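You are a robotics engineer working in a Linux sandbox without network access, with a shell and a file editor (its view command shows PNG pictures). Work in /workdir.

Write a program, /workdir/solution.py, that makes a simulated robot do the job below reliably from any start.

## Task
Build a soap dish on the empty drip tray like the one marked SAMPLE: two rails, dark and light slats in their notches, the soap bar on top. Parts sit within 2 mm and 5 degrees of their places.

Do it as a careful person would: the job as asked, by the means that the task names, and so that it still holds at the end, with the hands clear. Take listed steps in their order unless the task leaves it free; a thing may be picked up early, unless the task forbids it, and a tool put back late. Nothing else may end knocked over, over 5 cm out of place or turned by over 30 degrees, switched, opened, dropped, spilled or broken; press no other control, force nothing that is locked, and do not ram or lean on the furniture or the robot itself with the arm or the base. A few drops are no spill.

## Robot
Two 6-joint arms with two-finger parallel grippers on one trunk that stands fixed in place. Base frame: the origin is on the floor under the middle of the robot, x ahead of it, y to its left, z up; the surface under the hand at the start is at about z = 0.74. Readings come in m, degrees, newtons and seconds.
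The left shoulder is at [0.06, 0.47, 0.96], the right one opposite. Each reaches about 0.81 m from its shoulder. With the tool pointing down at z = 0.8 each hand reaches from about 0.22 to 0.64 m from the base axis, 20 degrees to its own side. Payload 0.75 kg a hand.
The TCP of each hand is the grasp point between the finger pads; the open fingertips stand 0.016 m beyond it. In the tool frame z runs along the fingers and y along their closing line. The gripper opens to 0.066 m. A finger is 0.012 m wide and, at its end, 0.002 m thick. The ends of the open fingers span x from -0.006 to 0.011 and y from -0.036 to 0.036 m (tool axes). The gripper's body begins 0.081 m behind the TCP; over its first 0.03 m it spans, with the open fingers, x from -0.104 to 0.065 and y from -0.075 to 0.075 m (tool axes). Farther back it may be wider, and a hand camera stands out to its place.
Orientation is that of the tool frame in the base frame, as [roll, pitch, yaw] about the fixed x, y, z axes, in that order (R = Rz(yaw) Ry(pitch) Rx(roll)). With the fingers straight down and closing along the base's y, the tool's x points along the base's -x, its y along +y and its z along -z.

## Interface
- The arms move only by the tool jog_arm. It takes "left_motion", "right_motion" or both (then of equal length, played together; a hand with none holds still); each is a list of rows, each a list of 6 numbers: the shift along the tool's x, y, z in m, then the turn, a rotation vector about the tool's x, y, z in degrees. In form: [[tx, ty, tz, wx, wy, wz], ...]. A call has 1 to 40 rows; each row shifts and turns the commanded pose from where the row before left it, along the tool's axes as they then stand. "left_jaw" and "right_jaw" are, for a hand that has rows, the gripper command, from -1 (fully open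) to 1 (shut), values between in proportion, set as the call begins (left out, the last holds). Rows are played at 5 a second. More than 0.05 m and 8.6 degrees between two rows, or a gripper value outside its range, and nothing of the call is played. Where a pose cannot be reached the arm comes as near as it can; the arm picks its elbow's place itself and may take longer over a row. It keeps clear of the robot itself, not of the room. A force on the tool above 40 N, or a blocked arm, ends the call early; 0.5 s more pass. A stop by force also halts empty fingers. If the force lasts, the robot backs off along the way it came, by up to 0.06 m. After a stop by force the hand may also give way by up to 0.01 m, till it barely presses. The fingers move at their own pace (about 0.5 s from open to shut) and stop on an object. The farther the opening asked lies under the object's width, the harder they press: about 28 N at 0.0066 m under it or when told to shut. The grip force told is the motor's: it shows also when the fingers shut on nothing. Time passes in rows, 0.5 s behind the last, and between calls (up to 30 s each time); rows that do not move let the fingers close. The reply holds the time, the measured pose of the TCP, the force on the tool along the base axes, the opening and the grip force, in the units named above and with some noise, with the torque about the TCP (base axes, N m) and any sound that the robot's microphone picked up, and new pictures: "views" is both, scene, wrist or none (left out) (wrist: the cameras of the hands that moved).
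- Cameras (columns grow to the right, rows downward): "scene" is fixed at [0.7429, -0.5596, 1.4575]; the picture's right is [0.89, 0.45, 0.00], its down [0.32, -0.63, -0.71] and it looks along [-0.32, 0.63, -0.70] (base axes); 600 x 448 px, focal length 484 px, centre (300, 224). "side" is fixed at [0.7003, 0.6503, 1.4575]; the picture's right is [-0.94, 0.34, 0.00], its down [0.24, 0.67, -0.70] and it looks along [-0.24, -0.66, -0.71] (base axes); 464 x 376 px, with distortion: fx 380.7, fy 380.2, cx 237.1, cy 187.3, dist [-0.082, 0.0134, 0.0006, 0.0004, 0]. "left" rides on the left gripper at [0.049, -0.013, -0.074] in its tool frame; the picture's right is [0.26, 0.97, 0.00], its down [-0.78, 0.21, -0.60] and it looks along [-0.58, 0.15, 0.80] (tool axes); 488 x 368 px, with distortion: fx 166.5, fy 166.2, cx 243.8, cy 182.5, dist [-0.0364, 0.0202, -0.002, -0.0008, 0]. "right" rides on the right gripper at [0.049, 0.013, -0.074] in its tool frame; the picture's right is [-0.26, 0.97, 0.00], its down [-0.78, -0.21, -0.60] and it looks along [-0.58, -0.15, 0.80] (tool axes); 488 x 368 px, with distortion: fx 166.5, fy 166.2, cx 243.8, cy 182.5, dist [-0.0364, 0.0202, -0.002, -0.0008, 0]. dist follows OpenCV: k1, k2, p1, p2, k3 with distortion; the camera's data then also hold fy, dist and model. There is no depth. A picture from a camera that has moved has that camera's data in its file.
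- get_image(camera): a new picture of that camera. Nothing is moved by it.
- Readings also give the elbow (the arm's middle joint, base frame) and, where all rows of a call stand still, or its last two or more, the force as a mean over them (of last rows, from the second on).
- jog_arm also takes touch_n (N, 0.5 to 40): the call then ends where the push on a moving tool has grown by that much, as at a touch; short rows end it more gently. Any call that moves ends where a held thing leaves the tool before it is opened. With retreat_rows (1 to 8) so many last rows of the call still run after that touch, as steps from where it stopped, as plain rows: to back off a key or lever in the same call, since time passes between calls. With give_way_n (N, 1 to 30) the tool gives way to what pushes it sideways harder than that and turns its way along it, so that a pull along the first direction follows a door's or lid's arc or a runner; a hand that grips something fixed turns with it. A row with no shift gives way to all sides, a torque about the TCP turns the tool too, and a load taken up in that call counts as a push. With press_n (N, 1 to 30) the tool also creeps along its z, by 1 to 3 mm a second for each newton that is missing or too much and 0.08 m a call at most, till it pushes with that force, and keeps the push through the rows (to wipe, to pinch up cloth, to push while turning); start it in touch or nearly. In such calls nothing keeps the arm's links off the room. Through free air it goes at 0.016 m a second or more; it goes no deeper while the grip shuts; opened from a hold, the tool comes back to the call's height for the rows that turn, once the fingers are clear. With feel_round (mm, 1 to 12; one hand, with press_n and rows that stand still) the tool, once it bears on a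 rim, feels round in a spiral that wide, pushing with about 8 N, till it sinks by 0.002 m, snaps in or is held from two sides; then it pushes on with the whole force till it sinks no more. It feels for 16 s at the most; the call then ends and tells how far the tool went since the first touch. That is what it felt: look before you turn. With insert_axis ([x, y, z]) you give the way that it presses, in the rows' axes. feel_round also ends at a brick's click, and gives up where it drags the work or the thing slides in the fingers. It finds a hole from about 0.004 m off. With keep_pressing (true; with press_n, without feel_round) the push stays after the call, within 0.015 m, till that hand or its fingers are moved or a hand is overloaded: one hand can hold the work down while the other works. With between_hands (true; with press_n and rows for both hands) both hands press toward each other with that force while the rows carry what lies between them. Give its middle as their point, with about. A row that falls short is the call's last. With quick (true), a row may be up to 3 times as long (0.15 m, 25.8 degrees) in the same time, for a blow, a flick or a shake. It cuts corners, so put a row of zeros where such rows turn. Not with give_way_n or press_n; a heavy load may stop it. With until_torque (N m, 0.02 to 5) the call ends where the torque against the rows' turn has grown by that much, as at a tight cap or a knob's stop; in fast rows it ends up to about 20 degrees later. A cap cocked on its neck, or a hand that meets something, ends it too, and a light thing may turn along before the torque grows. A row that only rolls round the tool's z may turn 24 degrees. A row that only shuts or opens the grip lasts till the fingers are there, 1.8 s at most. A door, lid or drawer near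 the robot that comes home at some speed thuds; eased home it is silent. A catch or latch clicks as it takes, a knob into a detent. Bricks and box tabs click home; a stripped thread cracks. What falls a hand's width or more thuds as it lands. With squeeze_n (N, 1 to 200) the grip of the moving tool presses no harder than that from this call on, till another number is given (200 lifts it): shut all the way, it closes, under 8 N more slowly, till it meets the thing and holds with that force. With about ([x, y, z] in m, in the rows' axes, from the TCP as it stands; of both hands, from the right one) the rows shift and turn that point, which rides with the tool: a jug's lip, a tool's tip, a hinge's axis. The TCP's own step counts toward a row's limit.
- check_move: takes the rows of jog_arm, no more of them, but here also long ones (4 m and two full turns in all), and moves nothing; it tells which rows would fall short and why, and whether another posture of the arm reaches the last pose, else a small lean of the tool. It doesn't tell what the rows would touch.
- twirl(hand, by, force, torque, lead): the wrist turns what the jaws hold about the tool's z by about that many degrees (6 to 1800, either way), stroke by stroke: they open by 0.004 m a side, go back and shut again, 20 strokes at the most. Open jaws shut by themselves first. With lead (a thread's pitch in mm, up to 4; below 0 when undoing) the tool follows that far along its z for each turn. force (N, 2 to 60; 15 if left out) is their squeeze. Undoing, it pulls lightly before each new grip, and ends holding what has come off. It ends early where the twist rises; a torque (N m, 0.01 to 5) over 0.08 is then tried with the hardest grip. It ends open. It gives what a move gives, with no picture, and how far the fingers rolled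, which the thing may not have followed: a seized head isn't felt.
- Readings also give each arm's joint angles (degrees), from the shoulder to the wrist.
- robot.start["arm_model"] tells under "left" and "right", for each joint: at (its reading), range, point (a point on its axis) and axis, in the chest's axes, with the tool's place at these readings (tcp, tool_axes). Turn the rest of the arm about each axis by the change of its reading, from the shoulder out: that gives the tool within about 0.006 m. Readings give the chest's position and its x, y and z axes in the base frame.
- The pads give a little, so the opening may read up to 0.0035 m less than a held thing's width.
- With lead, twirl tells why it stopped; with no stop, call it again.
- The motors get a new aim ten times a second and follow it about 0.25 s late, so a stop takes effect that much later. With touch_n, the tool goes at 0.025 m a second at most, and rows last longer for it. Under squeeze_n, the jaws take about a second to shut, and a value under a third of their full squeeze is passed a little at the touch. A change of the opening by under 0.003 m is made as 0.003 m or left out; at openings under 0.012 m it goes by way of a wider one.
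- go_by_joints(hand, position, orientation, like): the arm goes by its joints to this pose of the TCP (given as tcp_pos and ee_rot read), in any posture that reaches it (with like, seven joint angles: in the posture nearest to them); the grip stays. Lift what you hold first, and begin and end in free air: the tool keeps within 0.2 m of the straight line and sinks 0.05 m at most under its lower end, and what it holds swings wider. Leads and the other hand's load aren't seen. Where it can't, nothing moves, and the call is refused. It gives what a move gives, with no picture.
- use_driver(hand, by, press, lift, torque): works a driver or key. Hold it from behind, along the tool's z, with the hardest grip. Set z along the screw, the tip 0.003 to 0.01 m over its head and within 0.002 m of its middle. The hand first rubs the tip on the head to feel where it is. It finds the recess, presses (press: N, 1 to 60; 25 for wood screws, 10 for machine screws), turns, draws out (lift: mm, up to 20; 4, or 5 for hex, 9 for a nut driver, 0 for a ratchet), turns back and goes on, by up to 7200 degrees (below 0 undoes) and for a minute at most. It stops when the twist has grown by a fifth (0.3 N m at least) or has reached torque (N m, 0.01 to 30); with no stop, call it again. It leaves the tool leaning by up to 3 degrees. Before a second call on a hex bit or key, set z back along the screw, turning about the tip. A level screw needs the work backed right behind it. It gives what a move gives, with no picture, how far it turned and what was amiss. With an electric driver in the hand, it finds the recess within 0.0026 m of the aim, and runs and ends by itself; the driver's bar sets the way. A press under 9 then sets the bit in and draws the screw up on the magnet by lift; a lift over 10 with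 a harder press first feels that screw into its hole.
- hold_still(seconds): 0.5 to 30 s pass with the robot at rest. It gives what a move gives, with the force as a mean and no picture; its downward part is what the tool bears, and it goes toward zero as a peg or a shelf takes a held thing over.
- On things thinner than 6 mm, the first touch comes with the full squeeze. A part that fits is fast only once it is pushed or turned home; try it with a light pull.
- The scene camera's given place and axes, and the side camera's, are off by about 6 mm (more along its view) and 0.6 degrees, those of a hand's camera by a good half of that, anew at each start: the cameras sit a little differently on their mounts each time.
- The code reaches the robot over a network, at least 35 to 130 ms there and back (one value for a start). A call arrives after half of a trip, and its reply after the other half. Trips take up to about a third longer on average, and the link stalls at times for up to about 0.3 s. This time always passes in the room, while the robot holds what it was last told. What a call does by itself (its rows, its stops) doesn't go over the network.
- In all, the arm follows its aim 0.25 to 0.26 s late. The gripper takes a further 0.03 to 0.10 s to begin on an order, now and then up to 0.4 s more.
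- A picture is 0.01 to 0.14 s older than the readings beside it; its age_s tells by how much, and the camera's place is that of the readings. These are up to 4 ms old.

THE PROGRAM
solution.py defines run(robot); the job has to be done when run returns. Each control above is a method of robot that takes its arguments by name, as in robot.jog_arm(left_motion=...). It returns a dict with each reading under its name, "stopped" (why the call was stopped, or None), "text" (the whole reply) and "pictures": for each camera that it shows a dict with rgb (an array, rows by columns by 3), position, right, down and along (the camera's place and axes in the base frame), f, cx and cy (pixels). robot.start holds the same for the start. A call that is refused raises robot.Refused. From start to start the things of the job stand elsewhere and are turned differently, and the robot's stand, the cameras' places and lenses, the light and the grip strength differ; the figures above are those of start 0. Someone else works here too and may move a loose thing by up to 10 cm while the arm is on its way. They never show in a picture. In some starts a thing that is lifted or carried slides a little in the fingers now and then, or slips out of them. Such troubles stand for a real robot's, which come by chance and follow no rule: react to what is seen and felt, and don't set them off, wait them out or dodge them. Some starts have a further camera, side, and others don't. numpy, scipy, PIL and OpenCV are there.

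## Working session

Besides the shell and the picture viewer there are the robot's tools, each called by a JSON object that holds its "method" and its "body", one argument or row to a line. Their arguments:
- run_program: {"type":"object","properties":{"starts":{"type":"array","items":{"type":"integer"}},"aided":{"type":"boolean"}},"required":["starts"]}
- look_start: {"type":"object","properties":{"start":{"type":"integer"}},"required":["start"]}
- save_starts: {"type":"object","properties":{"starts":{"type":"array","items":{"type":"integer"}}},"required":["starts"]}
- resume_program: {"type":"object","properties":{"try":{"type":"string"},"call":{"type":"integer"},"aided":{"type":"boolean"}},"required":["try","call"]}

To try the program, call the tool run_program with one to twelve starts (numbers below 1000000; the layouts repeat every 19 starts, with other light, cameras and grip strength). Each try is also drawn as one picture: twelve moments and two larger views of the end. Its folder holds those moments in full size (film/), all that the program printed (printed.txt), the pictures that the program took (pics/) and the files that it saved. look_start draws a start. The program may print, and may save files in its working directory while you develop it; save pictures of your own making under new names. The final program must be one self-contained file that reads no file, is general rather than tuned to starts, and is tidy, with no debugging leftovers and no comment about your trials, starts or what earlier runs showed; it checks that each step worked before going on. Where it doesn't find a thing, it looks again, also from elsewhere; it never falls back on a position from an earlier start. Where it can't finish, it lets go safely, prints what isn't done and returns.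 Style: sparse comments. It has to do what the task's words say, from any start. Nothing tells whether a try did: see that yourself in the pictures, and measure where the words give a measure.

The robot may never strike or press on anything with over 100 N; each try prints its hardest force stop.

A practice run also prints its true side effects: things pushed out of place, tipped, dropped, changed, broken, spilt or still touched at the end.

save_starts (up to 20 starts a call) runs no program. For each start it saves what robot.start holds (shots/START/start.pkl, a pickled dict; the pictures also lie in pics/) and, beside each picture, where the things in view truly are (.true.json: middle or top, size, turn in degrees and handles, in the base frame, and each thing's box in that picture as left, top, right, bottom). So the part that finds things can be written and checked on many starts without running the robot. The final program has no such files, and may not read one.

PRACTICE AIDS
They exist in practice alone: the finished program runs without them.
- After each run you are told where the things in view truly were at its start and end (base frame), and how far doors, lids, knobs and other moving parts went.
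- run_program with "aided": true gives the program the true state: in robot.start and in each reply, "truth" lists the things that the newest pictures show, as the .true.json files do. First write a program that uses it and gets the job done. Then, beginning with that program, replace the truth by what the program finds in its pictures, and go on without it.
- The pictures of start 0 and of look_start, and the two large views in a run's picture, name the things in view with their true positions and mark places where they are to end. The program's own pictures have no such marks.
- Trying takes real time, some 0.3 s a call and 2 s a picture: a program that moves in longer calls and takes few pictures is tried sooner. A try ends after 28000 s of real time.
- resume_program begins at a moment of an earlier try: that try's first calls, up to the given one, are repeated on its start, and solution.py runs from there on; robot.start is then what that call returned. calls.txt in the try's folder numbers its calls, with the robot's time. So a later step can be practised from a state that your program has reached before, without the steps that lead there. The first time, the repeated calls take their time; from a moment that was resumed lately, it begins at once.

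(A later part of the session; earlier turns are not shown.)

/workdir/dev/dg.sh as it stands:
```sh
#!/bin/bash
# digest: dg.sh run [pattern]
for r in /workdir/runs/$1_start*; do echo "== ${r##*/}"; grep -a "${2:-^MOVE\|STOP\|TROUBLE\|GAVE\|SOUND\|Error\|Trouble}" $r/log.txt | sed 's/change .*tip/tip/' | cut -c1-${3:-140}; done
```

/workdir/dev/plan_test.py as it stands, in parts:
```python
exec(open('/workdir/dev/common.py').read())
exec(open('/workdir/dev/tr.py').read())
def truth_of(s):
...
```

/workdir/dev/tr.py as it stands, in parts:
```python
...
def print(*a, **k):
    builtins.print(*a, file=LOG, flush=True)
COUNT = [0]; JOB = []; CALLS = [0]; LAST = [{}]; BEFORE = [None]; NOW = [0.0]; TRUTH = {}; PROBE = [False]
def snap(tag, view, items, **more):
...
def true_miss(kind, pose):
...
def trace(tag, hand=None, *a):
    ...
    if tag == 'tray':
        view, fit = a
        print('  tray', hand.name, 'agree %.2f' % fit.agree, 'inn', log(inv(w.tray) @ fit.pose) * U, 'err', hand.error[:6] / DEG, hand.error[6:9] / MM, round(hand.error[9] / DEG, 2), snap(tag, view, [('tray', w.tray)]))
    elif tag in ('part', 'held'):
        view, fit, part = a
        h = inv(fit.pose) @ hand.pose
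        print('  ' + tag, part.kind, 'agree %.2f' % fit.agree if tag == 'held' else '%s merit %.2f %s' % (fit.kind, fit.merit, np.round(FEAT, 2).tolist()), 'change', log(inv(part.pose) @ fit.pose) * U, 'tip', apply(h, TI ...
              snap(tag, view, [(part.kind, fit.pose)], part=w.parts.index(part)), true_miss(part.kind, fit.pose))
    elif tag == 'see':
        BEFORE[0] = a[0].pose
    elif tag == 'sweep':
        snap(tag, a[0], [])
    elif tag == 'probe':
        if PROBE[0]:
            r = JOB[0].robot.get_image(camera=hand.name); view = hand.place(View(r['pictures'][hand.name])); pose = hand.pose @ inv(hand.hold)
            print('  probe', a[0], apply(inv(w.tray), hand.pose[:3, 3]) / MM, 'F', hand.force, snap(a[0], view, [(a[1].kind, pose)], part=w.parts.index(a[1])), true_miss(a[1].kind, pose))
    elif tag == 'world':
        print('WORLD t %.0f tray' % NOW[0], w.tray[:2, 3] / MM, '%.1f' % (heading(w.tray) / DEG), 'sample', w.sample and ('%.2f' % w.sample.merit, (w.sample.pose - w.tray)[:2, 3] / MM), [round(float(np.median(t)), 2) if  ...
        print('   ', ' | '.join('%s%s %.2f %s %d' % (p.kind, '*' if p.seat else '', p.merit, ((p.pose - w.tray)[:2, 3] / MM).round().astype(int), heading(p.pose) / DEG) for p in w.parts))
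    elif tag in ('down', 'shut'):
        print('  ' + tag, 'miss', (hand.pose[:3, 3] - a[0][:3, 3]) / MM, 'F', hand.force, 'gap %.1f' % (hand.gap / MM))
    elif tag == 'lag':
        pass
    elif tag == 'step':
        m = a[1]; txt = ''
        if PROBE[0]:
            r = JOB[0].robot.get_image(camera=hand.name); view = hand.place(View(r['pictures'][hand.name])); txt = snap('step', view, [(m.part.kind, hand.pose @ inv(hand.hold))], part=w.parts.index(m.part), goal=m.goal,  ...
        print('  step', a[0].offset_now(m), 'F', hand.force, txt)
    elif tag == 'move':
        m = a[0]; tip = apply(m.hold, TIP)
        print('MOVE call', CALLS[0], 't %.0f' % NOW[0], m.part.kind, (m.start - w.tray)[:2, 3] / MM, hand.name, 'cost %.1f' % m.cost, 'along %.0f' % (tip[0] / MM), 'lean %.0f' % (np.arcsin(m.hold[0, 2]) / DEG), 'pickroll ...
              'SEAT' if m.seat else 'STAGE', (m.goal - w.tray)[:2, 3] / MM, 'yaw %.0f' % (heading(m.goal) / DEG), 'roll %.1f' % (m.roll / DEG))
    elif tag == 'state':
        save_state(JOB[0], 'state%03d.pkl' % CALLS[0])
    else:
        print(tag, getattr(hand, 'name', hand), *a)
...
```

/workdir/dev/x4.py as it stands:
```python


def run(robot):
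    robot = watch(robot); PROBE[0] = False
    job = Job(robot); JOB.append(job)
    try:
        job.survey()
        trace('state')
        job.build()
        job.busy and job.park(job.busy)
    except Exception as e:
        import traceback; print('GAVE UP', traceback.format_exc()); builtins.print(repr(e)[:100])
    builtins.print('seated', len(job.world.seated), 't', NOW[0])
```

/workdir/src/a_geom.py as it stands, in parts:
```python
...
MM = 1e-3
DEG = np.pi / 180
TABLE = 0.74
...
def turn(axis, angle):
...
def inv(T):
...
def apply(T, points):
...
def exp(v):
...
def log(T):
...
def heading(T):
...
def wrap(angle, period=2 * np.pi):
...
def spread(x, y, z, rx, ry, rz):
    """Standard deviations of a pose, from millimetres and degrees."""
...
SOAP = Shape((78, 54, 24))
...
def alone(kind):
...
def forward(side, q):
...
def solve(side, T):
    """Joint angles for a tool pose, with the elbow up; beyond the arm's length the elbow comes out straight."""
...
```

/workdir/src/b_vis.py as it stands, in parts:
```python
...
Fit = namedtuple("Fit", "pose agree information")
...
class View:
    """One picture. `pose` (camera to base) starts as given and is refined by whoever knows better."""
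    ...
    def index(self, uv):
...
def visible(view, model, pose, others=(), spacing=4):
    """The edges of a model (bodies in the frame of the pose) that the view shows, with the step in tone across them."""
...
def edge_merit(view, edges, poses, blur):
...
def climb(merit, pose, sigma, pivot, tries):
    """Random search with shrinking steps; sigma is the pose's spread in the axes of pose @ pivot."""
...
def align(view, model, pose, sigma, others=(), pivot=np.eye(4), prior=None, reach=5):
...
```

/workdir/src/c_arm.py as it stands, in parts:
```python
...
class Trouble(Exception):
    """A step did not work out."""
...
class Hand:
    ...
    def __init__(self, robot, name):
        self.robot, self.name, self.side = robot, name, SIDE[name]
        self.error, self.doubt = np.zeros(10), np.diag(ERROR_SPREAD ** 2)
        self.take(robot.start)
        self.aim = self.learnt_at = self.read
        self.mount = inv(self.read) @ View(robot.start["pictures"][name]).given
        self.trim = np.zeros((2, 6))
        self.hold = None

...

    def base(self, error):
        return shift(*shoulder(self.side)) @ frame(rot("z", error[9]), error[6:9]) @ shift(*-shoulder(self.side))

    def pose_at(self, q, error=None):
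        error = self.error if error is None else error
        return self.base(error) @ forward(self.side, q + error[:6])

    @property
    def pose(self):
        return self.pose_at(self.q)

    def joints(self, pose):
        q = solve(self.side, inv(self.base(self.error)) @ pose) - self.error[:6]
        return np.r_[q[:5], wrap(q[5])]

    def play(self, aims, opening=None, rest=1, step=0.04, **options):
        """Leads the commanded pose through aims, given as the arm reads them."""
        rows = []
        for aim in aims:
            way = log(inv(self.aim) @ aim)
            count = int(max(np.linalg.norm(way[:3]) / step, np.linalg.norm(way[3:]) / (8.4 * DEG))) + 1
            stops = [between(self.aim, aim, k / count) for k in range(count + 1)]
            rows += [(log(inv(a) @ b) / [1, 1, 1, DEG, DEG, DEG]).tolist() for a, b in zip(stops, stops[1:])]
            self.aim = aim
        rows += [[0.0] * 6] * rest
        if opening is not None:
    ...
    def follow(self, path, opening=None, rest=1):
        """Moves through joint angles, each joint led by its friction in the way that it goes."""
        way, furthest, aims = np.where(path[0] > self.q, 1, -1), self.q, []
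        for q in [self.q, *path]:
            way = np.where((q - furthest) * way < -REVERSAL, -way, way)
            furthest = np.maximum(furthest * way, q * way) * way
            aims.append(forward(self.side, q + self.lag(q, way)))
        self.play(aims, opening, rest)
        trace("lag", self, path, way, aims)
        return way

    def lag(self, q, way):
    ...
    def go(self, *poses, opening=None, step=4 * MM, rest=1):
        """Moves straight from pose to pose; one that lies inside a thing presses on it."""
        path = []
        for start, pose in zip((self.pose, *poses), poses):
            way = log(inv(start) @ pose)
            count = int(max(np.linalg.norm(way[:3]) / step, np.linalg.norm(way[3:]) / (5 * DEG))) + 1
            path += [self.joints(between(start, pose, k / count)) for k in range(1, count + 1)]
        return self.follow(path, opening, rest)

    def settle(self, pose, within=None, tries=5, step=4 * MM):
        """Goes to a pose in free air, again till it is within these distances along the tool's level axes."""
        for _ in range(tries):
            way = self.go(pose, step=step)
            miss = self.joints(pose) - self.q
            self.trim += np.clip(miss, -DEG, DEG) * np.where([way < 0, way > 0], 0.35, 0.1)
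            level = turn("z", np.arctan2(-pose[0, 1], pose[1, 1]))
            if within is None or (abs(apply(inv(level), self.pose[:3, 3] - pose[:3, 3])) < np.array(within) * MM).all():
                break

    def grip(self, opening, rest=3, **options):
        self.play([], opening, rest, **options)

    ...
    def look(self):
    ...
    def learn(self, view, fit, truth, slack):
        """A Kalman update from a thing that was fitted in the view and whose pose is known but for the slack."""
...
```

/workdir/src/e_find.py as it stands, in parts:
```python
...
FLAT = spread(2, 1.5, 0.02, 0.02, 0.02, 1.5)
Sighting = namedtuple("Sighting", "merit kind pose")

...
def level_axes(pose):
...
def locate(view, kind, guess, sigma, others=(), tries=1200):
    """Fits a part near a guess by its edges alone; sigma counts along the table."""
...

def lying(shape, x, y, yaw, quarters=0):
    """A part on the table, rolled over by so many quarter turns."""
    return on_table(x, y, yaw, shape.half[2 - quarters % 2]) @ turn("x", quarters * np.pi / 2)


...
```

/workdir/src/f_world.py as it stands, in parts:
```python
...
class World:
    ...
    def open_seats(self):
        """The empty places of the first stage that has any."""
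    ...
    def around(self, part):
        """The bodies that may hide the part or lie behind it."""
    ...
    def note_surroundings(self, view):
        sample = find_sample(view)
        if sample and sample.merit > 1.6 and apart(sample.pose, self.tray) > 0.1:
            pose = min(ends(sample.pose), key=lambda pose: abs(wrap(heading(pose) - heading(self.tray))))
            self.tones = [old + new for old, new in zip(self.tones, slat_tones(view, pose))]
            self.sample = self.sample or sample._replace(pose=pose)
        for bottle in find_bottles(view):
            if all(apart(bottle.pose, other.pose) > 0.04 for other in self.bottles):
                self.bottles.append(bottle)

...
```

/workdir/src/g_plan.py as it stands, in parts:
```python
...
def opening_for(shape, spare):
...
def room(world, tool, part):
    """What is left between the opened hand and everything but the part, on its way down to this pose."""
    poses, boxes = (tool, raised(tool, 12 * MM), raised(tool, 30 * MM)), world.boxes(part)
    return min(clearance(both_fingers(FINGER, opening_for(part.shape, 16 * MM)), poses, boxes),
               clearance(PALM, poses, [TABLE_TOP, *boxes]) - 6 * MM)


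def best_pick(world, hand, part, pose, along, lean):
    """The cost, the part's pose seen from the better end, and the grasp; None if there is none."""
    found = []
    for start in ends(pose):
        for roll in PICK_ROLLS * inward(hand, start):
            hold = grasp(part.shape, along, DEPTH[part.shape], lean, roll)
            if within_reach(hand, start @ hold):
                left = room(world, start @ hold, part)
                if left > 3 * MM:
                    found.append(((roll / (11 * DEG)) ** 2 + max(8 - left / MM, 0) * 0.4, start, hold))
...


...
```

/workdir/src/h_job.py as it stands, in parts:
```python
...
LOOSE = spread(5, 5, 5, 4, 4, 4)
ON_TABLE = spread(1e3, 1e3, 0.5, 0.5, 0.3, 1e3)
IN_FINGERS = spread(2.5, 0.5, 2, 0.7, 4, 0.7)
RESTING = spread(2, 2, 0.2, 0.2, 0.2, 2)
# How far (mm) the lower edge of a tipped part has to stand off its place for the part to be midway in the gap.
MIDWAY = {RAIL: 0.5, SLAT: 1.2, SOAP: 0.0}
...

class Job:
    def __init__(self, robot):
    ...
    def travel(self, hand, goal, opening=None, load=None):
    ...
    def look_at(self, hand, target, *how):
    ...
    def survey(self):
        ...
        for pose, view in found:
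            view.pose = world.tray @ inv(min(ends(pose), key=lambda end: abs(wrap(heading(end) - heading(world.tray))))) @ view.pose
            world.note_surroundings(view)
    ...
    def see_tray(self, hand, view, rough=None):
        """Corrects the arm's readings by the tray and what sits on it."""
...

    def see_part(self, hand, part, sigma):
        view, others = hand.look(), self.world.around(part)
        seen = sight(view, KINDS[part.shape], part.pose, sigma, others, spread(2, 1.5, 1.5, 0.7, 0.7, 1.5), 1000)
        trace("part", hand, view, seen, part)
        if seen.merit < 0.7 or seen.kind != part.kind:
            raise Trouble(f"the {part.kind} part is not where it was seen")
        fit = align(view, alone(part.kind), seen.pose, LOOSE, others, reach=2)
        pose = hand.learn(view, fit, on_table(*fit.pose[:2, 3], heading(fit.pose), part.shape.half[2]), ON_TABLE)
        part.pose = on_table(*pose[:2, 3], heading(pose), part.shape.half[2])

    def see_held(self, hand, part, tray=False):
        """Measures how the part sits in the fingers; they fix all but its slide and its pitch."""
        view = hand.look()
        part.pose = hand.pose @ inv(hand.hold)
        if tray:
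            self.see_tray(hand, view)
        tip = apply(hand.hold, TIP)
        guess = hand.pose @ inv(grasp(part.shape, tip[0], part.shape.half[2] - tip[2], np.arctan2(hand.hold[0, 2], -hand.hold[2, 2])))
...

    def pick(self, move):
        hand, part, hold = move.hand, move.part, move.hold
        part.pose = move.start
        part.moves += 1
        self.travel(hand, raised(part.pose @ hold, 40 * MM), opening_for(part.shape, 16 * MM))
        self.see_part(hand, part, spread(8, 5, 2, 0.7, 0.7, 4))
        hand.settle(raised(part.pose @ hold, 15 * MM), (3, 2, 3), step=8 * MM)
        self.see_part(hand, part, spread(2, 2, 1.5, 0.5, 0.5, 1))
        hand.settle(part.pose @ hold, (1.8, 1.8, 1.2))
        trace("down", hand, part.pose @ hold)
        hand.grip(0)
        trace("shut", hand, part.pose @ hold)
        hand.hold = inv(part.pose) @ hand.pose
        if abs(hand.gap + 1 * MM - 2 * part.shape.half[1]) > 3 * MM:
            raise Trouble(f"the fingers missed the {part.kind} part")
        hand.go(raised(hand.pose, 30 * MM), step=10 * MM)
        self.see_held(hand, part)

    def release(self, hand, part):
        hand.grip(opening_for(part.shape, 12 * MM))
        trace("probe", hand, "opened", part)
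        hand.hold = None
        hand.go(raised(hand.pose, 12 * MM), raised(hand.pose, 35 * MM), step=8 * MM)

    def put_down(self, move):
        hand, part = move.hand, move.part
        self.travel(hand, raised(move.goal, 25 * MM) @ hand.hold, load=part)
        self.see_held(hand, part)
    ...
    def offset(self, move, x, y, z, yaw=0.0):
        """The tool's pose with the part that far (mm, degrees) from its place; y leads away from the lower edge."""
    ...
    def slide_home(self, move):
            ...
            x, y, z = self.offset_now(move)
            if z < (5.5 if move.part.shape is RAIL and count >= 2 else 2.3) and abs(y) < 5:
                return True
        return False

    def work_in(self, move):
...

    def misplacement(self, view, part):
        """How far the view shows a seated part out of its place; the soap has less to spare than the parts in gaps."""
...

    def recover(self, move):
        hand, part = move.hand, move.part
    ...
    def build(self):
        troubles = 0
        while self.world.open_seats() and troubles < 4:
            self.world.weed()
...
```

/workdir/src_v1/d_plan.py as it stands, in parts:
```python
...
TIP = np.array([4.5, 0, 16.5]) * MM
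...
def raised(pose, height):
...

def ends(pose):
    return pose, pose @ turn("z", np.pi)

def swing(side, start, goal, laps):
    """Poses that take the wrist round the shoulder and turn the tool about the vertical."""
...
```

```bash
cd /workdir; cat > /tmp/ed.py <<'E'
def sub(fn, old, new):
    fn='/workdir/src/'+fn; s=open(fn).read(); assert s.count(old)==1,(fn,old,s.count(old)); open(fn,'w').write(s.replace(old,new))
def cut(fn, a, b, new):
    fn='/workdir/src/'+fn; s=open(fn).read(); assert s.count(a)==1,(fn,a,s.count(a)); i=s.index(a); j=s.index(b,i+1) if b else len(s); open(fn,'w').write(s[:i]+new+s[j:])
E
python - <<'E'
exec(open('/tmp/ed.py').read())
sub('e_find.py','''def lying(shape''','''def fit_views(views, kind, guess, sigma, others=(), tries=0):
    """Fits a part in several views together, after a search of so many tries; sigma counts along the table."""
    pivot, model = level_axes(guess), alone(kind)
    if tries:
        edges = [visible(view, model, guess, others) for view in views]
        guess = climb(lambda poses, blur: np.mean([edge_merit(v, e, poses, blur) for v, e in zip(views, edges)], axis=0),
                      guess, sigma, pivot, tries)
    fits = [align(view, model, guess, np.minimum(sigma, spread(2, 2, 2, 4, 2, 2)), others, pivot, reach=4) for view in views]
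    weights = [np.linalg.inv(np.linalg.inv(fit.information + np.eye(6)) + np.diag(CAMERA_DOUBT ** 2)) for fit in fits]
    pull = sum(weight @ log(inv(guess @ pivot) @ fit.pose @ pivot) for weight, fit in zip(weights, fits))
    step = np.linalg.solve(sum(weights) + np.diag(sigma ** -2.0), pull)
    return Fit(guess @ pivot @ exp(step) @ inv(pivot), np.mean([fit.agree for fit in fits]), sum(weights))


def lying(shape''')
sub('e_find.py','Sighting = namedtuple','CAMERA_DOUBT = spread(0.4, 0.4, 1.5, 0.3, 0.3, 0.2)\nSighting = namedtuple')
sub('c_arm.py','''        trace("lag", self, path, way, aims)
        return way
''','''        self.way = way
''')
sub('c_arm.py','''        self.trim = np.zeros((2, 6))
''','''        self.trim, self.way = np.zeros((2, 6)), np.ones(6, int)
''')
sub('c_arm.py','        return self.follow(path, opening, rest)','        self.follow(path, opening, rest)')
sub('c_arm.py','''            way = self.go(pose, step=step)
''','''            self.go(pose, step=step)
''')
sub('c_arm.py','np.where([way < 0, way > 0], 0.35, 0.1)','np.where([self.way < 0, self.way > 0], 0.35, 0.1)')
sub('c_arm.py','''    def grip(self''','''    def ease(self):
        """Takes the push out of the arm, so that friction holds it when the fingers open."""
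        self.play([forward(self.side, self.q + 0.85 * self.lag(self.q, self.way) + 0.15 * self.lag(self.q, -self.way))])

    def grip(self''')
sub('f_world.py','''    @property
    def box(self):''','''    @property
    def on_table(self):
        return abs(apply(self.pose, self.shape.corners)[:, 2].min() - TABLE) < 1 * MM and abs(self.pose[2, :3]).max() > 0.999

    @property
    def spare(self):
        """How much wider than the part the fingers open round it."""
        return 16 * MM if self.on_table else 10 * MM

    @property
    def box(self):''')
sub('g_plan.py','opening_for(part.shape, 16 * MM)), poses','opening_for(part.shape, part.spare)), poses')
sub('g_plan.py','if left > 3 * MM:','if left > (3 * MM if part.on_table else 0):')
sub('g_plan.py','''    for start in ends(pose):
        for roll in PICK''','''    for start in ends(levelled(pose)):
        for roll in PICK''')
sub('d_plan.py','''def ends(pose):''','''def levelled(pose):
    """Rolls a part's pose about its length to the nearest quarter turn."""
    return pose @ turn("x", -wrap(np.arctan2(pose[2, 1], pose[2, 2]), np.pi / 2))


def ends(pose):''')
cut('h_job.py','    def see_part(','    def see_held','''    def see_part(self, hand, part, sigma):
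        """Measures a part from just above; one that lies on the table also tells the hand its height and tilt."""
        view, flat = hand.look(), part.on_table
        if not flat:
            self.see_tray(hand, view)
        others = self.world.around(part)
        fit = locate(view, part.kind, part.pose, sigma if flat else ASKEW, others)
        trace("held", hand, view, fit, part)
        if fit.agree < 0.4:
            raise Trouble(f"the {part.kind} part is not where it was seen")
        part.pose = fit.pose
        if flat:
            fit = align(view, alone(part.kind), fit.pose, LOOSE, others, reach=2)
            pose = hand.learn(view, fit, on_table(*fit.pose[:2, 3], heading(fit.pose), part.shape.half[2]), ON_TABLE)
            part.pose = on_table(*pose[:2, 3], heading(pose), part.shape.half[2])

''')
cut('h_job.py','    def pick(','    def put_down','''    def pick(self, move):
        hand, part, hold = move.hand, move.part, move.hold
        part.pose = nearer_end(part.pose, move.start)
        part.moves += 1
        self.travel(hand, raised(move.start @ hold, 40 * MM), opening_for(part.shape, part.spare))
        self.see_part(hand, part, spread(7, 4, 2, 0.7, 0.7, 3))
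        hand.settle(raised(levelled(part.pose) @ hold, 15 * MM), (3, 2, 3), step=8 * MM)
        self.see_part(hand, part, spread(2, 2, 1.5, 0.5, 0.5, 1))
        hand.settle(levelled(part.pose) @ hold, (1.8, 1.8, 1.2))
        trace("down", hand, part.pose @ hold)
        hand.grip(0)
        trace("shut", hand, part.pose @ hold)
        hand.hold = inv(levelled(part.pose)) @ hand.pose
        if abs(hand.gap + 1 * MM - 2 * part.shape.half[1]) > 3 * MM:
            raise Trouble(f"the fingers missed the {part.kind} part")
        hand.go(raised(hand.pose, 30 * MM), step=10 * MM)
        self.see_held(hand, part)

    def release(self, hand, part):
        hand.ease()
        trace("probe", hand, "eased", part)
        hand.grip(opening_for(part.shape, 12 * MM))
        trace("probe", hand, "opened", part)
        hand.hold = None
        hand.go(raised(hand.pose, 12 * MM), raised(hand.pose, 35 * MM), step=8 * MM)

''')
sub('d_plan.py','''def swing(''','''def nearer_end(pose, like):
    return max(ends(pose), key=lambda end: end[:3, 0] @ like[:3, 0])


def swing(''')
sub('h_job.py','min(ends(pose), key=lambda end: abs(wrap(heading(end) - heading(world.tray))))','nearer_end(pose, world.tray)')
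sub('f_world.py','min(ends(sample.pose), key=lambda pose: abs(wrap(heading(pose) - heading(self.tray))))','nearer_end(sample.pose, self.tray)')
sub('h_job.py','''and abs(y) < 5:
                return True''','''and abs(y) < 5:
                hand.go(self.offset(move, x, y + 0.8, z - 2))
                trace("step", hand, self, move)
                return True''')
sub('h_job.py','RESTING = spread(2, 2, 0.2, 0.2, 0.2, 2)\n','RESTING = spread(2, 2, 0.3, 0.3, 0.3, 2)\nSNUG = spread(1, 1, 1.5, 1.5, 1.5, 0.7)\nASKEW = spread(2, 2, 2.5, 10, 3, 1.5)\n')
cut('h_job.py','    def misplacement','    def recover','''    def tray_views(self, hand, bearings):
        for bearing in bearings:
            view = self.look_at(hand, raised(self.world.tray, 10 * MM)[:3, 3], bearing * DEG, 0, 0.085)
            self.see_tray(hand, view)
            yield view

    def check_seat(self, views, part):
        """A part that the views show out of its place counts as loose again."""
        place, others = part.pose, self.world.around(part)
        fit = fit_views(views, part.kind, place, RESTING if part.shape is SOAP else SNUG, others)
        trace("seat", self.busy, views[-1], fit, part)
        if fit.agree < 0.8:
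            rivals = [fit_views(views, part.kind, raised(place, 2 * MM) @ turn("x", roll * DEG), ASKEW, others, 900) for roll in (-22, 0, 22)]
            fit = max([fit._replace(agree=fit.agree + 0.12), *rivals], key=lambda fit: fit.agree)
            trace("seat", self.busy, views[-1], fit, part)
        if fit.agree < 0.4 or not in_place(part.shape, log(inv(place) @ fit.pose)):
            part.pose, part.seat = fit.pose, None
            print("UNSEATED", part.kind)

    def inspect(self, hand):
        views = list(self.tray_views(hand, (-40, 35)))
        for part in [part for part in self.world.parts if part.seat]:
            self.check_seat(views, part)

    def carry_out(self, move):
        hand, part = move.hand, move.part
        trace("move", hand, move)
        self.pick(move)
        if not move.seat:
            return self.put_down(move)
        (self.set_soap if part.shape is SOAP else self.work_in)(move)
        self.release(hand, part)
        part.pose, part.seat = move.goal, move.seat
        self.inspect(hand)

''')
sub('h_job.py','''class Job:''','''def in_place(shape, off):
    if shape is SOAP:
        return np.hypot(*off[:2]) < 1.2 * MM and abs(off[2]) < 2 * MM and abs(off[3:]).max() < 3 * DEG
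    return bool((abs(off) < spread(2.5, 2.5, 2.3, 9, 2.2, 3)).all())


class Job:''')
sub('h_job.py','while self.world.open_seats() and troubles < 4:','while self.world.open_seats() and troubles < 5 and max([0] + [p.moves for p in self.world.parts]) < 6:')
s=open('/workdir/dev/tr.py').read()
s=s.replace("""    elif tag == 'see':""","""    elif tag == 'seat':
        view, fit, part = a
        if part.moves and (fit.agree < 0.8 or part is MOVED[0]): print('  seat', part.kind, 'agree %.2f' % fit.agree, log(inv(part.pose) @ fit.pose) * U, snap(tag, view, [(part.kind, fit.pose)], part=w.parts.index(part)) if part is MOVED[0] else '', true_miss(part.kind, fit.pose))
    elif tag == 'see':""").replace("m = a[0]; tip = apply(m.hold, TIP)","m = a[0]; tip = apply(m.hold, TIP); MOVED[0] = m.part").replace("COUNT = [0];","MOVED = [None]; COUNT = [0];")
s=s.replace("""        if PROBE[0]:
            r = JOB[0].robot.get_image(camera=hand.name); view = hand.place(View(r['pictures'][hand.name])); pose""","""        if not PROBE[0]: print('  ' + a[0], apply(inv(w.tray), hand.pose[:3, 3]) / MM, 'F', hand.force)
        else:
            r = JOB[0].robot.get_image(camera=hand.name); view = hand.place(View(r['pictures'][hand.name])); pose""")
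open('/workdir/dev/tr.py','w').write(s)
E
sed -i 's/\\|Error/\\|UNSEAT\\|^stopped\\|Error/' dev/dg.sh; dev/build.sh dev/tr.py dev/x4.py
```

```text
(no output)
```

{"method": "run_program", "body": {
  "starts": [2,3,5,6,7,8],
  "aided": true
}}

```text
start 2: the program ran to its end; ended at 934 s after 431 calls; force stops 0; side effects: none; picture: runs/023_start2/film.png
truly, at the start (base frame, m): notched rail middle [0.323, -0.141, 0.75], turned -171.0 degrees; notched rail middle [0.412, -0.275, 0.75], turned 36.0 degrees; dark slat middle [0.379, 0.148, 0.749], turned -60.0 degrees; light slat middle [0.732, 0.199, 0.749], turned -61.0 degrees; dark slat middle [0.349, 0.036, 0.749], turned -80.0 degrees; light slat middle [0.651, 0.166, 0.749], turned -115.0 degrees; dark slat middle [0.404, 0.25, 0.749], turned -25.0 degrees; spearmint soap bar middle [0.475, 0.142, 0.752], turned -13.0 degrees; rosemary scent bottle middle [0.448, -0.355, 0.788], turned -87.0 degrees; drip tray middle [0.588, -0.02, 0.748], turned -90.0 degrees; spearmint scent bottle middle [0.538, -0.335, 0.788], turned -86.0 degrees; eucalyptus scent bottle middle [0.633, -0.365, 0.788], turned -96.0 degrees
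truly, at the end (base frame, m): notched rail middle [0.562, -0.02, 0.758], turned 90.0 degrees; notched rail middle [0.616, -0.02, 0.758], turned -90.0 degrees; dark slat middle [0.589, 0.032, 0.767], turned 180.0 degrees; light slat middle [0.59, 0.006, 0.767], turned -1.0 degrees; dark slat middle [0.589, -0.072, 0.767], turned 180.0 degrees; light slat middle [0.589, -0.046, 0.767], turned 179.0 degrees; dark slat middle [0.59, -0.02, 0.767], turned 179.0 degrees; spearmint soap bar middle [0.587, -0.02, 0.788], turned -90.0 degrees; drip tray middle [0.589, -0.02, 0.748], turned -90.0 degrees; sample soap dish middle [0.809, 0.023, 0.786], turned -112.0 degrees; spearmint scent bottle middle [0.538, -0.335, 0.788], turned -86.0 degrees; rosemary scent bottle middle [0.448, -0.355, 0.788], turned -87.0 degrees; eucalyptus scent bottle middle [0.633, -0.365, 0.788], turned -96.0 degrees
Trouble('no light part can be reached')
seated 6 t 934.4

start 3: the program ran to its end; ended at 899 s after 404 calls; force stops 0; side effects: none; picture: runs/023_start3/film.png
truly, at the start (base frame, m): notched rail middle [0.456, -0.133, 0.75], turned -57.0 degrees; notched rail middle [0.369, -0.101, 0.75], turned -96.0 degrees; dark slat middle [0.329, 0.183, 0.749], turned 93.0 degrees; light slat middle [0.694, 0.216, 0.749], turned -126.0 degrees; dark slat middle [0.431, 0.083, 0.749], turned -111.0 degrees; light slat middle [0.579, -0.199, 0.749], turned -52.0 degrees; dark slat middle [0.304, 0.009, 0.749], turned -39.0 degrees; spearmint soap bar middle [0.555, 0.251, 0.752], turned 152.0 degrees; drip tray middle [0.588, 0.03, 0.748], turned -90.0 degrees; rosemary scent bottle middle [0.448, -0.305, 0.788], turned -87.0 degrees; spearmint scent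 bottle middle [0.538, -0.285, 0.788], turned -86.0 degrees
truly, at the end (base frame, m): notched rail middle [0.562, 0.03, 0.758], turned 90.0 degrees; notched rail middle [0.616, 0.031, 0.758], turned -90.0 degrees; dark slat middle [0.588, 0.083, 0.767], turned 1.0 degrees; light slat middle [0.589, 0.057, 0.767], turned -179.0 degrees; dark slat middle [0.589, 0.031, 0.767], turned 1.0 degrees; light slat middle [0.589, 0.005, 0.767], turned 1.0 degrees; dark slat middle [0.589, -0.021, 0.767], turned -179.0 degrees; spearmint soap bar middle [0.588, 0.031, 0.788], turned 90.0 degrees; rosemary scent bottle middle [0.448, -0.305, 0.788], turned -87.0 degrees; spearmint scent bottle middle [0.538, -0.285, 0.788], turned -86.0 degrees; eucalyptus scent bottle middle [0.633, -0.315, 0.788], turned -96.0 degrees
seated 8 t 898.5

start 5: the program ran to its end; ended at 154 s after 56 calls; force stops 0; side effects: none; picture: runs/023_start5/film.png
truly, at the start (base frame, m): notched rail middle [0.324, -0.174, 0.75], turned -7.0 degrees; notched rail middle [0.587, -0.216, 0.75], turned 58.0 degrees; dark slat middle [0.456, -0.002, 0.749], turned -130.0 degrees; light slat middle [0.473, 0.144, 0.749], turned 28.0 degrees; dark slat middle [0.561, 0.225, 0.749], turned -29.0 degrees; light slat middle [0.46, -0.163, 0.749], turned 143.0 degrees; dark slat middle [0.318, -0.032, 0.749], turned 7.0 degrees; spearmint soap bar middle [0.674, 0.195, 0.752], turned -69.0 degrees; rosemary scent bottle middle [0.448, -0.355, 0.788], turned -87.0 degrees; spearmint scent bottle middle [0.538, -0.335, 0.788], turned -86.0 degrees; drip tray middle [0.588, -0.02, 0.748], turned -90.0 degrees; eucalyptus scent bottle middle [0.633, -0.365, 0.788], turned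 -96.0 degrees
truly, at the end (base frame, m): notched rail middle [0.561, -0.019, 0.758], turned -90.0 degrees; notched rail middle [0.587, -0.216, 0.75], turned 58.0 degrees; dark slat middle [0.456, -0.002, 0.749], turned -130.0 degrees; light slat middle [0.473, 0.144, 0.749], turned 28.0 degrees; dark slat middle [0.561, 0.225, 0.749], turned -29.0 degrees; light slat middle [0.46, -0.163, 0.749], turned 143.0 degrees; dark slat middle [0.318, -0.032, 0.749], turned 7.0 degrees; spearmint soap bar middle [0.674, 0.195, 0.752], turned -69.0 degrees; drip tray middle [0.588, -0.02, 0.748], turned -90.0 degrees; sample soap dish middle [0.777, -0.004, 0.786], turned -129.0 degrees; spearmint scent bottle middle [0.538, -0.335, 0.788], turned -86.0 degrees; rosemary scent bottle middle [0.448, -0.355, 0.788], turned -87.0 degrees; eucalyptus scent bottle middle [0.633, -0.365, 0.788], turned -96.0 degrees
Trouble('no rail part can be reached')
seated 1 t 153.7

start 6: the program ran to its end; ended at 813 s after 343 calls; force stops 0; side effects: none; picture: runs/023_start6/film.png
truly, at the start (base frame, m): notched rail middle [0.518, -0.157, 0.75], turned -163.0 degrees; notched rail middle [0.348, -0.139, 0.75], turned 62.0 degrees; dark slat middle [0.427, 0.129, 0.749], turned -61.0 degrees; light slat middle [0.573, 0.292, 0.749], turned -143.0 degrees; dark slat middle [0.355, 0.177, 0.749], turned 98.0 degrees; light slat middle [0.439, -0.044, 0.749], turned -89.0 degrees; dark slat middle [0.296, 0.119, 0.749], turned 81.0 degrees; spearmint soap bar middle [0.416, 0.299, 0.752], turned -79.0 degrees; rosemary scent bottle middle [0.448, -0.305, 0.788], turned -87.0 degrees; spearmint scent bottle middle [0.538, -0.285, 0.788], turned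 -86.0 degrees; drip tray middle [0.588, 0.03, 0.748], turned -90.0 degrees; eucalyptus scent bottle middle [0.633, -0.315, 0.788], turned -96.0 degrees
truly, at the end (base frame, m): notched rail middle [0.616, 0.031, 0.758], turned -90.0 degrees; notched rail middle [0.562, 0.031, 0.758], turned 90.0 degrees; dark slat middle [0.589, 0.031, 0.767], turned 0.0 degrees; light slat middle [0.589, 0.057, 0.767], turned 180.0 degrees; dark slat middle [0.589, -0.021, 0.767], turned 0.0 degrees; light slat middle [0.59, 0.005, 0.767], turned 0.0 degrees; dark slat middle [0.589, 0.083, 0.767], turned 0.0 degrees; spearmint soap bar middle [0.59, 0.031, 0.788], turned 90.0 degrees; rosemary scent bottle middle [0.448, -0.305, 0.788], turned -87.0 degrees; spearmint scent bottle middle [0.538, -0.285, 0.788], turned -86.0 degrees; eucalyptus scent bottle middle [0.633, -0.315, 0.788], turned -96.0 degrees
seated 8 t 813.2

start 7: the program ran to its end; ended at 714 s after 314 calls; force stops 0; side effects: none; picture: runs/023_start7/film.png
truly, at the start (base frame, m): notched rail middle [0.33, -0.154, 0.75], turned 139.0 degrees; notched rail middle [0.496, -0.034, 0.75], turned -83.0 degrees; dark slat middle [0.484, 0.088, 0.749], turned 56.0 degrees; light slat middle [0.516, 0.222, 0.749], turned -93.0 degrees; dark slat middle [0.423, 0.223, 0.749], turned -179.0 degrees; light slat middle [0.368, -0.032, 0.749], turned 86.0 degrees; dark slat middle [0.323, 0.029, 0.749], turned -71.0 degrees; spearmint soap bar middle [0.62, 0.131, 0.752], turned -45.0 degrees; rosemary scent bottle middle [0.448, -0.355, 0.788], turned -87.0 degrees; drip tray middle [0.588, -0.02, 0.748], turned -90.0 degrees; spearmint scent bottle middle [0.538, -0.335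, 0.788], turned -86.0 degrees
truly, at the end (base frame, m): notched rail middle [0.616, -0.019, 0.758], turned 90.0 degrees; notched rail middle [0.562, -0.019, 0.758], turned -90.0 degrees; dark slat middle [0.589, -0.019, 0.767], turned 0.0 degrees; light slat middle [0.589, 0.007, 0.767], turned 0.0 degrees; dark slat middle [0.589, 0.034, 0.767], turned -180.0 degrees; light slat middle [0.589, -0.045, 0.767], turned 0.0 degrees; dark slat middle [0.589, -0.071, 0.767], turned -180.0 degrees; spearmint soap bar middle [0.588, -0.018, 0.788], turned 90.0 degrees; rosemary scent bottle middle [0.448, -0.355, 0.788], turned -87.0 degrees; spearmint scent bottle middle [0.538, -0.335, 0.788], turned -86.0 degrees; eucalyptus scent bottle middle [0.633, -0.365, 0.788], turned -96.0 degrees
seated 8 t 714.0

start 8: the program ran to its end; ended at 1092 s after 446 calls; force stops 0; side effects: none; picture: runs/023_start8/film.png
truly, at the start (base frame, m): notched rail middle [0.368, -0.207, 0.75], turned -114.0 degrees; notched rail middle [0.497, -0.228, 0.75], turned 176.0 degrees; dark slat middle [0.388, -0.07, 0.749], turned -180.0 degrees; light slat middle [0.541, 0.248, 0.749], turned -135.0 degrees; dark slat middle [0.447, 0.004, 0.749], turned 127.0 degrees; light slat middle [0.334, 0.134, 0.749], turned -2.0 degrees; dark slat middle [0.466, 0.153, 0.749], turned 102.0 degrees; spearmint soap bar middle [0.576, 0.131, 0.752], turned -155.0 degrees; rosemary scent bottle middle [0.448, -0.355, 0.788], turned -87.0 degrees; spearmint scent bottle middle [0.538, -0.335, 0.788], turned -86.0 degrees; drip tray middle [0.588, -0.02, 0.748], turned -90.0 degrees
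truly, at the end (base frame, m): notched rail middle [0.616, -0.018, 0.758], turned 90.0 degrees; notched rail middle [0.562, -0.018, 0.758], turned -90.0 degrees; dark slat middle [0.588, -0.07, 0.767], turned 180.0 degrees; light slat middle [0.51, -0.027, 0.754], turned -142.0 degrees; dark slat middle [0.589, -0.029, 0.772], turned 3.0 degrees; light slat middle [0.589, 0.008, 0.767], turned 180.0 degrees; dark slat middle [0.589, 0.033, 0.767], turned 180.0 degrees; spearmint soap bar middle [0.576, 0.131, 0.752], turned -155.0 degrees; rosemary scent bottle middle [0.448, -0.355, 0.788], turned -87.0 degrees; spearmint scent bottle middle [0.538, -0.335, 0.788], turned -86.0 degrees; eucalyptus scent bottle middle [0.633, -0.365, 0.788], turned -96.0 degrees
seated 5 t 1092.1
```

```bash
cd /workdir; dev/dg.sh 023 "STOP\|TROUBLE\|SOUND\|UNSEAT\|^stopped\|Trouble:\|seat soap" 150; sed -n '/^MOVE/,$p' runs/023_start8/log.txt | grep -a "^MOVE\|TROUB\|UNSEAT\|STOP\|SOUND\|  seat" | cut -c1-150 | tail -n 32
```

```text
== 023_start2
  seat soap agree 0.83 [-0.  -1.8  0.  -0.1  0.1 -0.1] v108 TRUE [-3.  0. 40.] -90.0 tilt 0 d [1.2 0.  0. ] -0.1
UNSEATED soap
  seat soap agree 0.73 [ 1.5  3.  -0.  -0.   0.   0.5] v128 TRUE [-4.  2. 40.] -89.0 tilt 0 d [ 1.  -0.5 -0. ] -0.5
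  seat soap agree 0.85 [ 1.5  3.  -0.  -0.   0.   0.5] v129 TRUE [-4.  2. 40.] -89.0 tilt 0 d [ 1.  -0.5 -0. ] -0.5
UNSEATED soap
  seat soap agree 0.79 [-0.4  1.4 -0.   0.   0.   0.2] v143 TRUE [-2.  0. 40.] -90.0 tilt 0 d [ 0.6 -0.4 -0. ] 0.2
  seat soap agree 0.91 [-0.4  1.4 -0.   0.   0.   0.2] v144 TRUE [-2.  0. 40.] -90.0 tilt 0 d [ 0.6 -0.4 -0. ] 0.2
UNSEATED soap
UNSEATED light
  seat soap agree 0.80 [-0.3  1.2 -0.   0.1  0.  -0.3] v160 TRUE [-2.  0. 40.] -90.0 tilt 0 d [ 0.8 -0.3 -0. ] -0.3
UNSEATED soap
<run_path>.Trouble: no light part can be reached
== 023_start3
TROUBLE the dark part is not where it was seen
TROUBLE the light part is not seen in the fingers
  seat soap agree 0.77 [ 0.2  2.9 -0.  -0.   0.  -0.1] v110 TRUE [ 3.  0. 40.] 90.0 tilt 0 d [-0.1 -0.2 -0. ] -0.1
  seat soap agree 0.89 [ 0.2  2.9 -0.  -0.   0.  -0.1] v111 TRUE [ 3.  0. 40.] 90.0 tilt 0 d [-0.1 -0.2 -0. ] -0.1
UNSEATED soap
  seat soap agree 0.79 [ 0.  -2.8  0.   0.   0.   0.1] v125 TRUE [-4.  0. 40.] 90.0 tilt 0 d [ 1.2 -0.   0. ] 0.1
  seat soap agree 0.91 [ 0.  -2.8  0.   0.   0.   0.1] v126 TRUE [-4.  0. 40.] 90.0 tilt 0 d [ 1.2 -0.   0. ] 0.1
UNSEATED soap
  seat soap agree 0.74 [-0.2 -1.8 -0.   0.   0.   0. ] v140 TRUE [-3.  0. 40.] 90.0 tilt 0 d [ 1.2  0.2 -0. ] 0.0
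  seat soap agree 0.89 [-0.  -2.1 -0.  -1.2 -0.7 -0.4] v141 TRUE [-3.  0. 40.] 90.0 tilt 0 d [ 0.9  0.  -0. ] -0.4
UNSEATED soap
  seat soap agree 0.75 [-0.1 -0.1  0.  -0.   0.  -0. ] v161 TRUE [-1.  0. 40.] 90.0 tilt 0 d [0.9 0.1 0. ] -0.0
  seat soap agree 0.87 [-0.1 -0.1  0.  -0.   0.  -0. ] v162 TRUE [-1.  0. 40.] 90.0 tilt 0 d [0.9 0.1 0. ] -0.0
== 023_start5
<run_path>.Trouble: no rail part can be reached
== 023_start6
UNSEATED rail
  seat soap agree 0.77 [ 0.2  0.6 -0.  -0.1  0.   0. ] v119 TRUE [ 1.  1. 40.] 90.0 tilt 0 d [-0.4 -1.2 -0. ] 0.0
  seat soap agree 0.89 [ 0.2  0.6 -0.  -0.1  0.   0. ] v120 TRUE [ 1.  1. 40.] 90.0 tilt 0 d [-0.4 -1.2 -0. ] 0.0
== 023_start7
  seat soap agree 0.78 [ 0.9  0.2 -0.  -0.   0.   0.2] v106 TRUE [-1.  1. 40.] 90.0 tilt 0 d [ 0.8 -0.1 -0. ] 0.2
  seat soap agree 0.90 [ 0.9  0.2 -0.  -0.   0.   0.2] v107 TRUE [-1.  1. 40.] 90.0 tilt 0 d [ 0.8 -0.1 -0. ] 0.2
== 023_start8
UNSEATED light
TROUBLE the light part does not go into its place
TROUBLE the dark part is not seen in the fingers
TROUBLE the light part is not where it was seen
TROUBLE the light part is not where it was seen
TROUBLE the fingers missed the light part
MOVE call 30 t 98 rail [ -90.9 -207.3] right cost 0.0 along -11 lean 38 pickroll 0 SEAT [-27.    0.3] yaw 89 roll -10.0
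  seat rail agree 0.95 [ 0.4  0.   0.3 -0.  -0.  -0.3] v024 TRUE [-26.   0.  10.] -91.0 tilt 0 d [-1.   0.4  0.3] 0.7
MOVE call 60 t 162 rail [-220.7 -184.9] right cost 5.5 along -36 lean 38 pickroll 0 SEAT [27.  -0.2] yaw 89 roll -16.0
  seat rail agree 0.95 [-0.1 -0.1  0.2  0.1 -0.1 -0. ] v034 TRUE [27.  0. 10.] 90.0 tilt 0 d [ 0.1 -0.1  0.2] -0.0
MOVE call 91 t 224 dark [-200.9  -48.2] right cost 0.0 along 2 lean 38 pickroll 0 SEAT [ -0.5 -52. ] yaw -1 roll 10.0
  seat dark agree 0.94 [ 0.2  0.3 -0.   0.2  0.3  0. ] v044 TRUE [  0. -51.  19.] -180.0 tilt 0 d [ 0.2 -0.7 -0. ] 0.0
MOVE call 119 t 283 dark [-121.2  175. ] left cost 0.0 along 2 lean 38 pickroll 0 SEAT [ 0.5 52. ] yaw -1 roll -10.0
  seat dark agree 0.91 [-0.  -0.  -0.4  0.3  0.4 -0. ] v058 TRUE [ 0. 51. 19.] -180.0 tilt 0 d [-0.   1.  -0.4] -0.0
MOVE call 165 t 393 light [-253.6  157. ] left cost 0.0 along 2 lean 38 pickroll 0 SEAT [ 0.2 26. ] yaw -1 roll -10.0
  seat light agree 0.42 [-0.1  0.9  1.3 -0.8 -0.1 -0. ] v068 TRUE [ 0. 24. 22.] -180.0 tilt 39 d [-0.1  2.9 -1.7] -0.0
  seat light agree 0.86 [  0.6  -2.4   1.7 -38.8  -0.3   0.2] v069 TRUE [ 0. 24. 22.] -180.0 tilt 39 d [ 0.6 -0.4 -1.3] 0.2
UNSEATED light
MOVE call 191 t 455 light [-45.6 269.8] left cost 0.0 along 2 lean 38 pickroll 0 SEAT [ 0.2 26. ] yaw -1 roll -10.0
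TROUBLE the light part does not go into its place
MOVE call 292 t 696 dark [-139.3   25.9] right cost 0.8 along 2 lean 38 pickroll 10 SEAT [-0.  0.] yaw -1 roll 10.0
TROUBLE the dark part is not seen in the fingers
MOVE call 351 t 850 light [ 0.8 23.6] left cost 2.3 along 2 lean 38 pickroll 10 SEAT [ 0.2 26. ] yaw -1 roll -10.0
  seat light agree 0.92 [ 0.2  0.4  0.1 -0.2 -0.3  0.1] v125 TRUE [ 0. 27. 19.] 180.0 tilt 0 d [ 0.2 -0.6  0.1] 0.1
  seat rail agree 0.73 [ 0.2 -0.   0.2  0.   0.4  0. ]  TRUE [-27.   1.  10.] -90.0 tilt 0 d [ 0.  -0.8  0.2] 0.0
  seat rail agree 0.74 [ 0.4 -0.   0.3  0.1 -0.  -0.2]  TRUE [27.  1. 10.] 90.0 tilt 0 d [ 0.  -0.6  0.3] -0.2
MOVE call 401 t 960 light [-88.7  -1.5] right cost 0.0 along 2 lean 38 pickroll 0 SEAT [ -0.2 -26. ] yaw -1 roll 10.0
TROUBLE the light part is not where it was seen
MOVE call 412 t 1003 light [-83.4  -6.2] right cost 0.3 along 2 lean 38 pickroll -5 SEAT [ -0.2 -26. ] yaw -1 roll 10.0
TROUBLE the light part is not where it was seen
MOVE call 428 t 1044 light [-82.  -5.] right cost 0.5 along 2 lean 33 pickroll 5 SEAT [ -0.2 -26. ] yaw -1 roll 10.0
TROUBLE the fingers missed the light part
```

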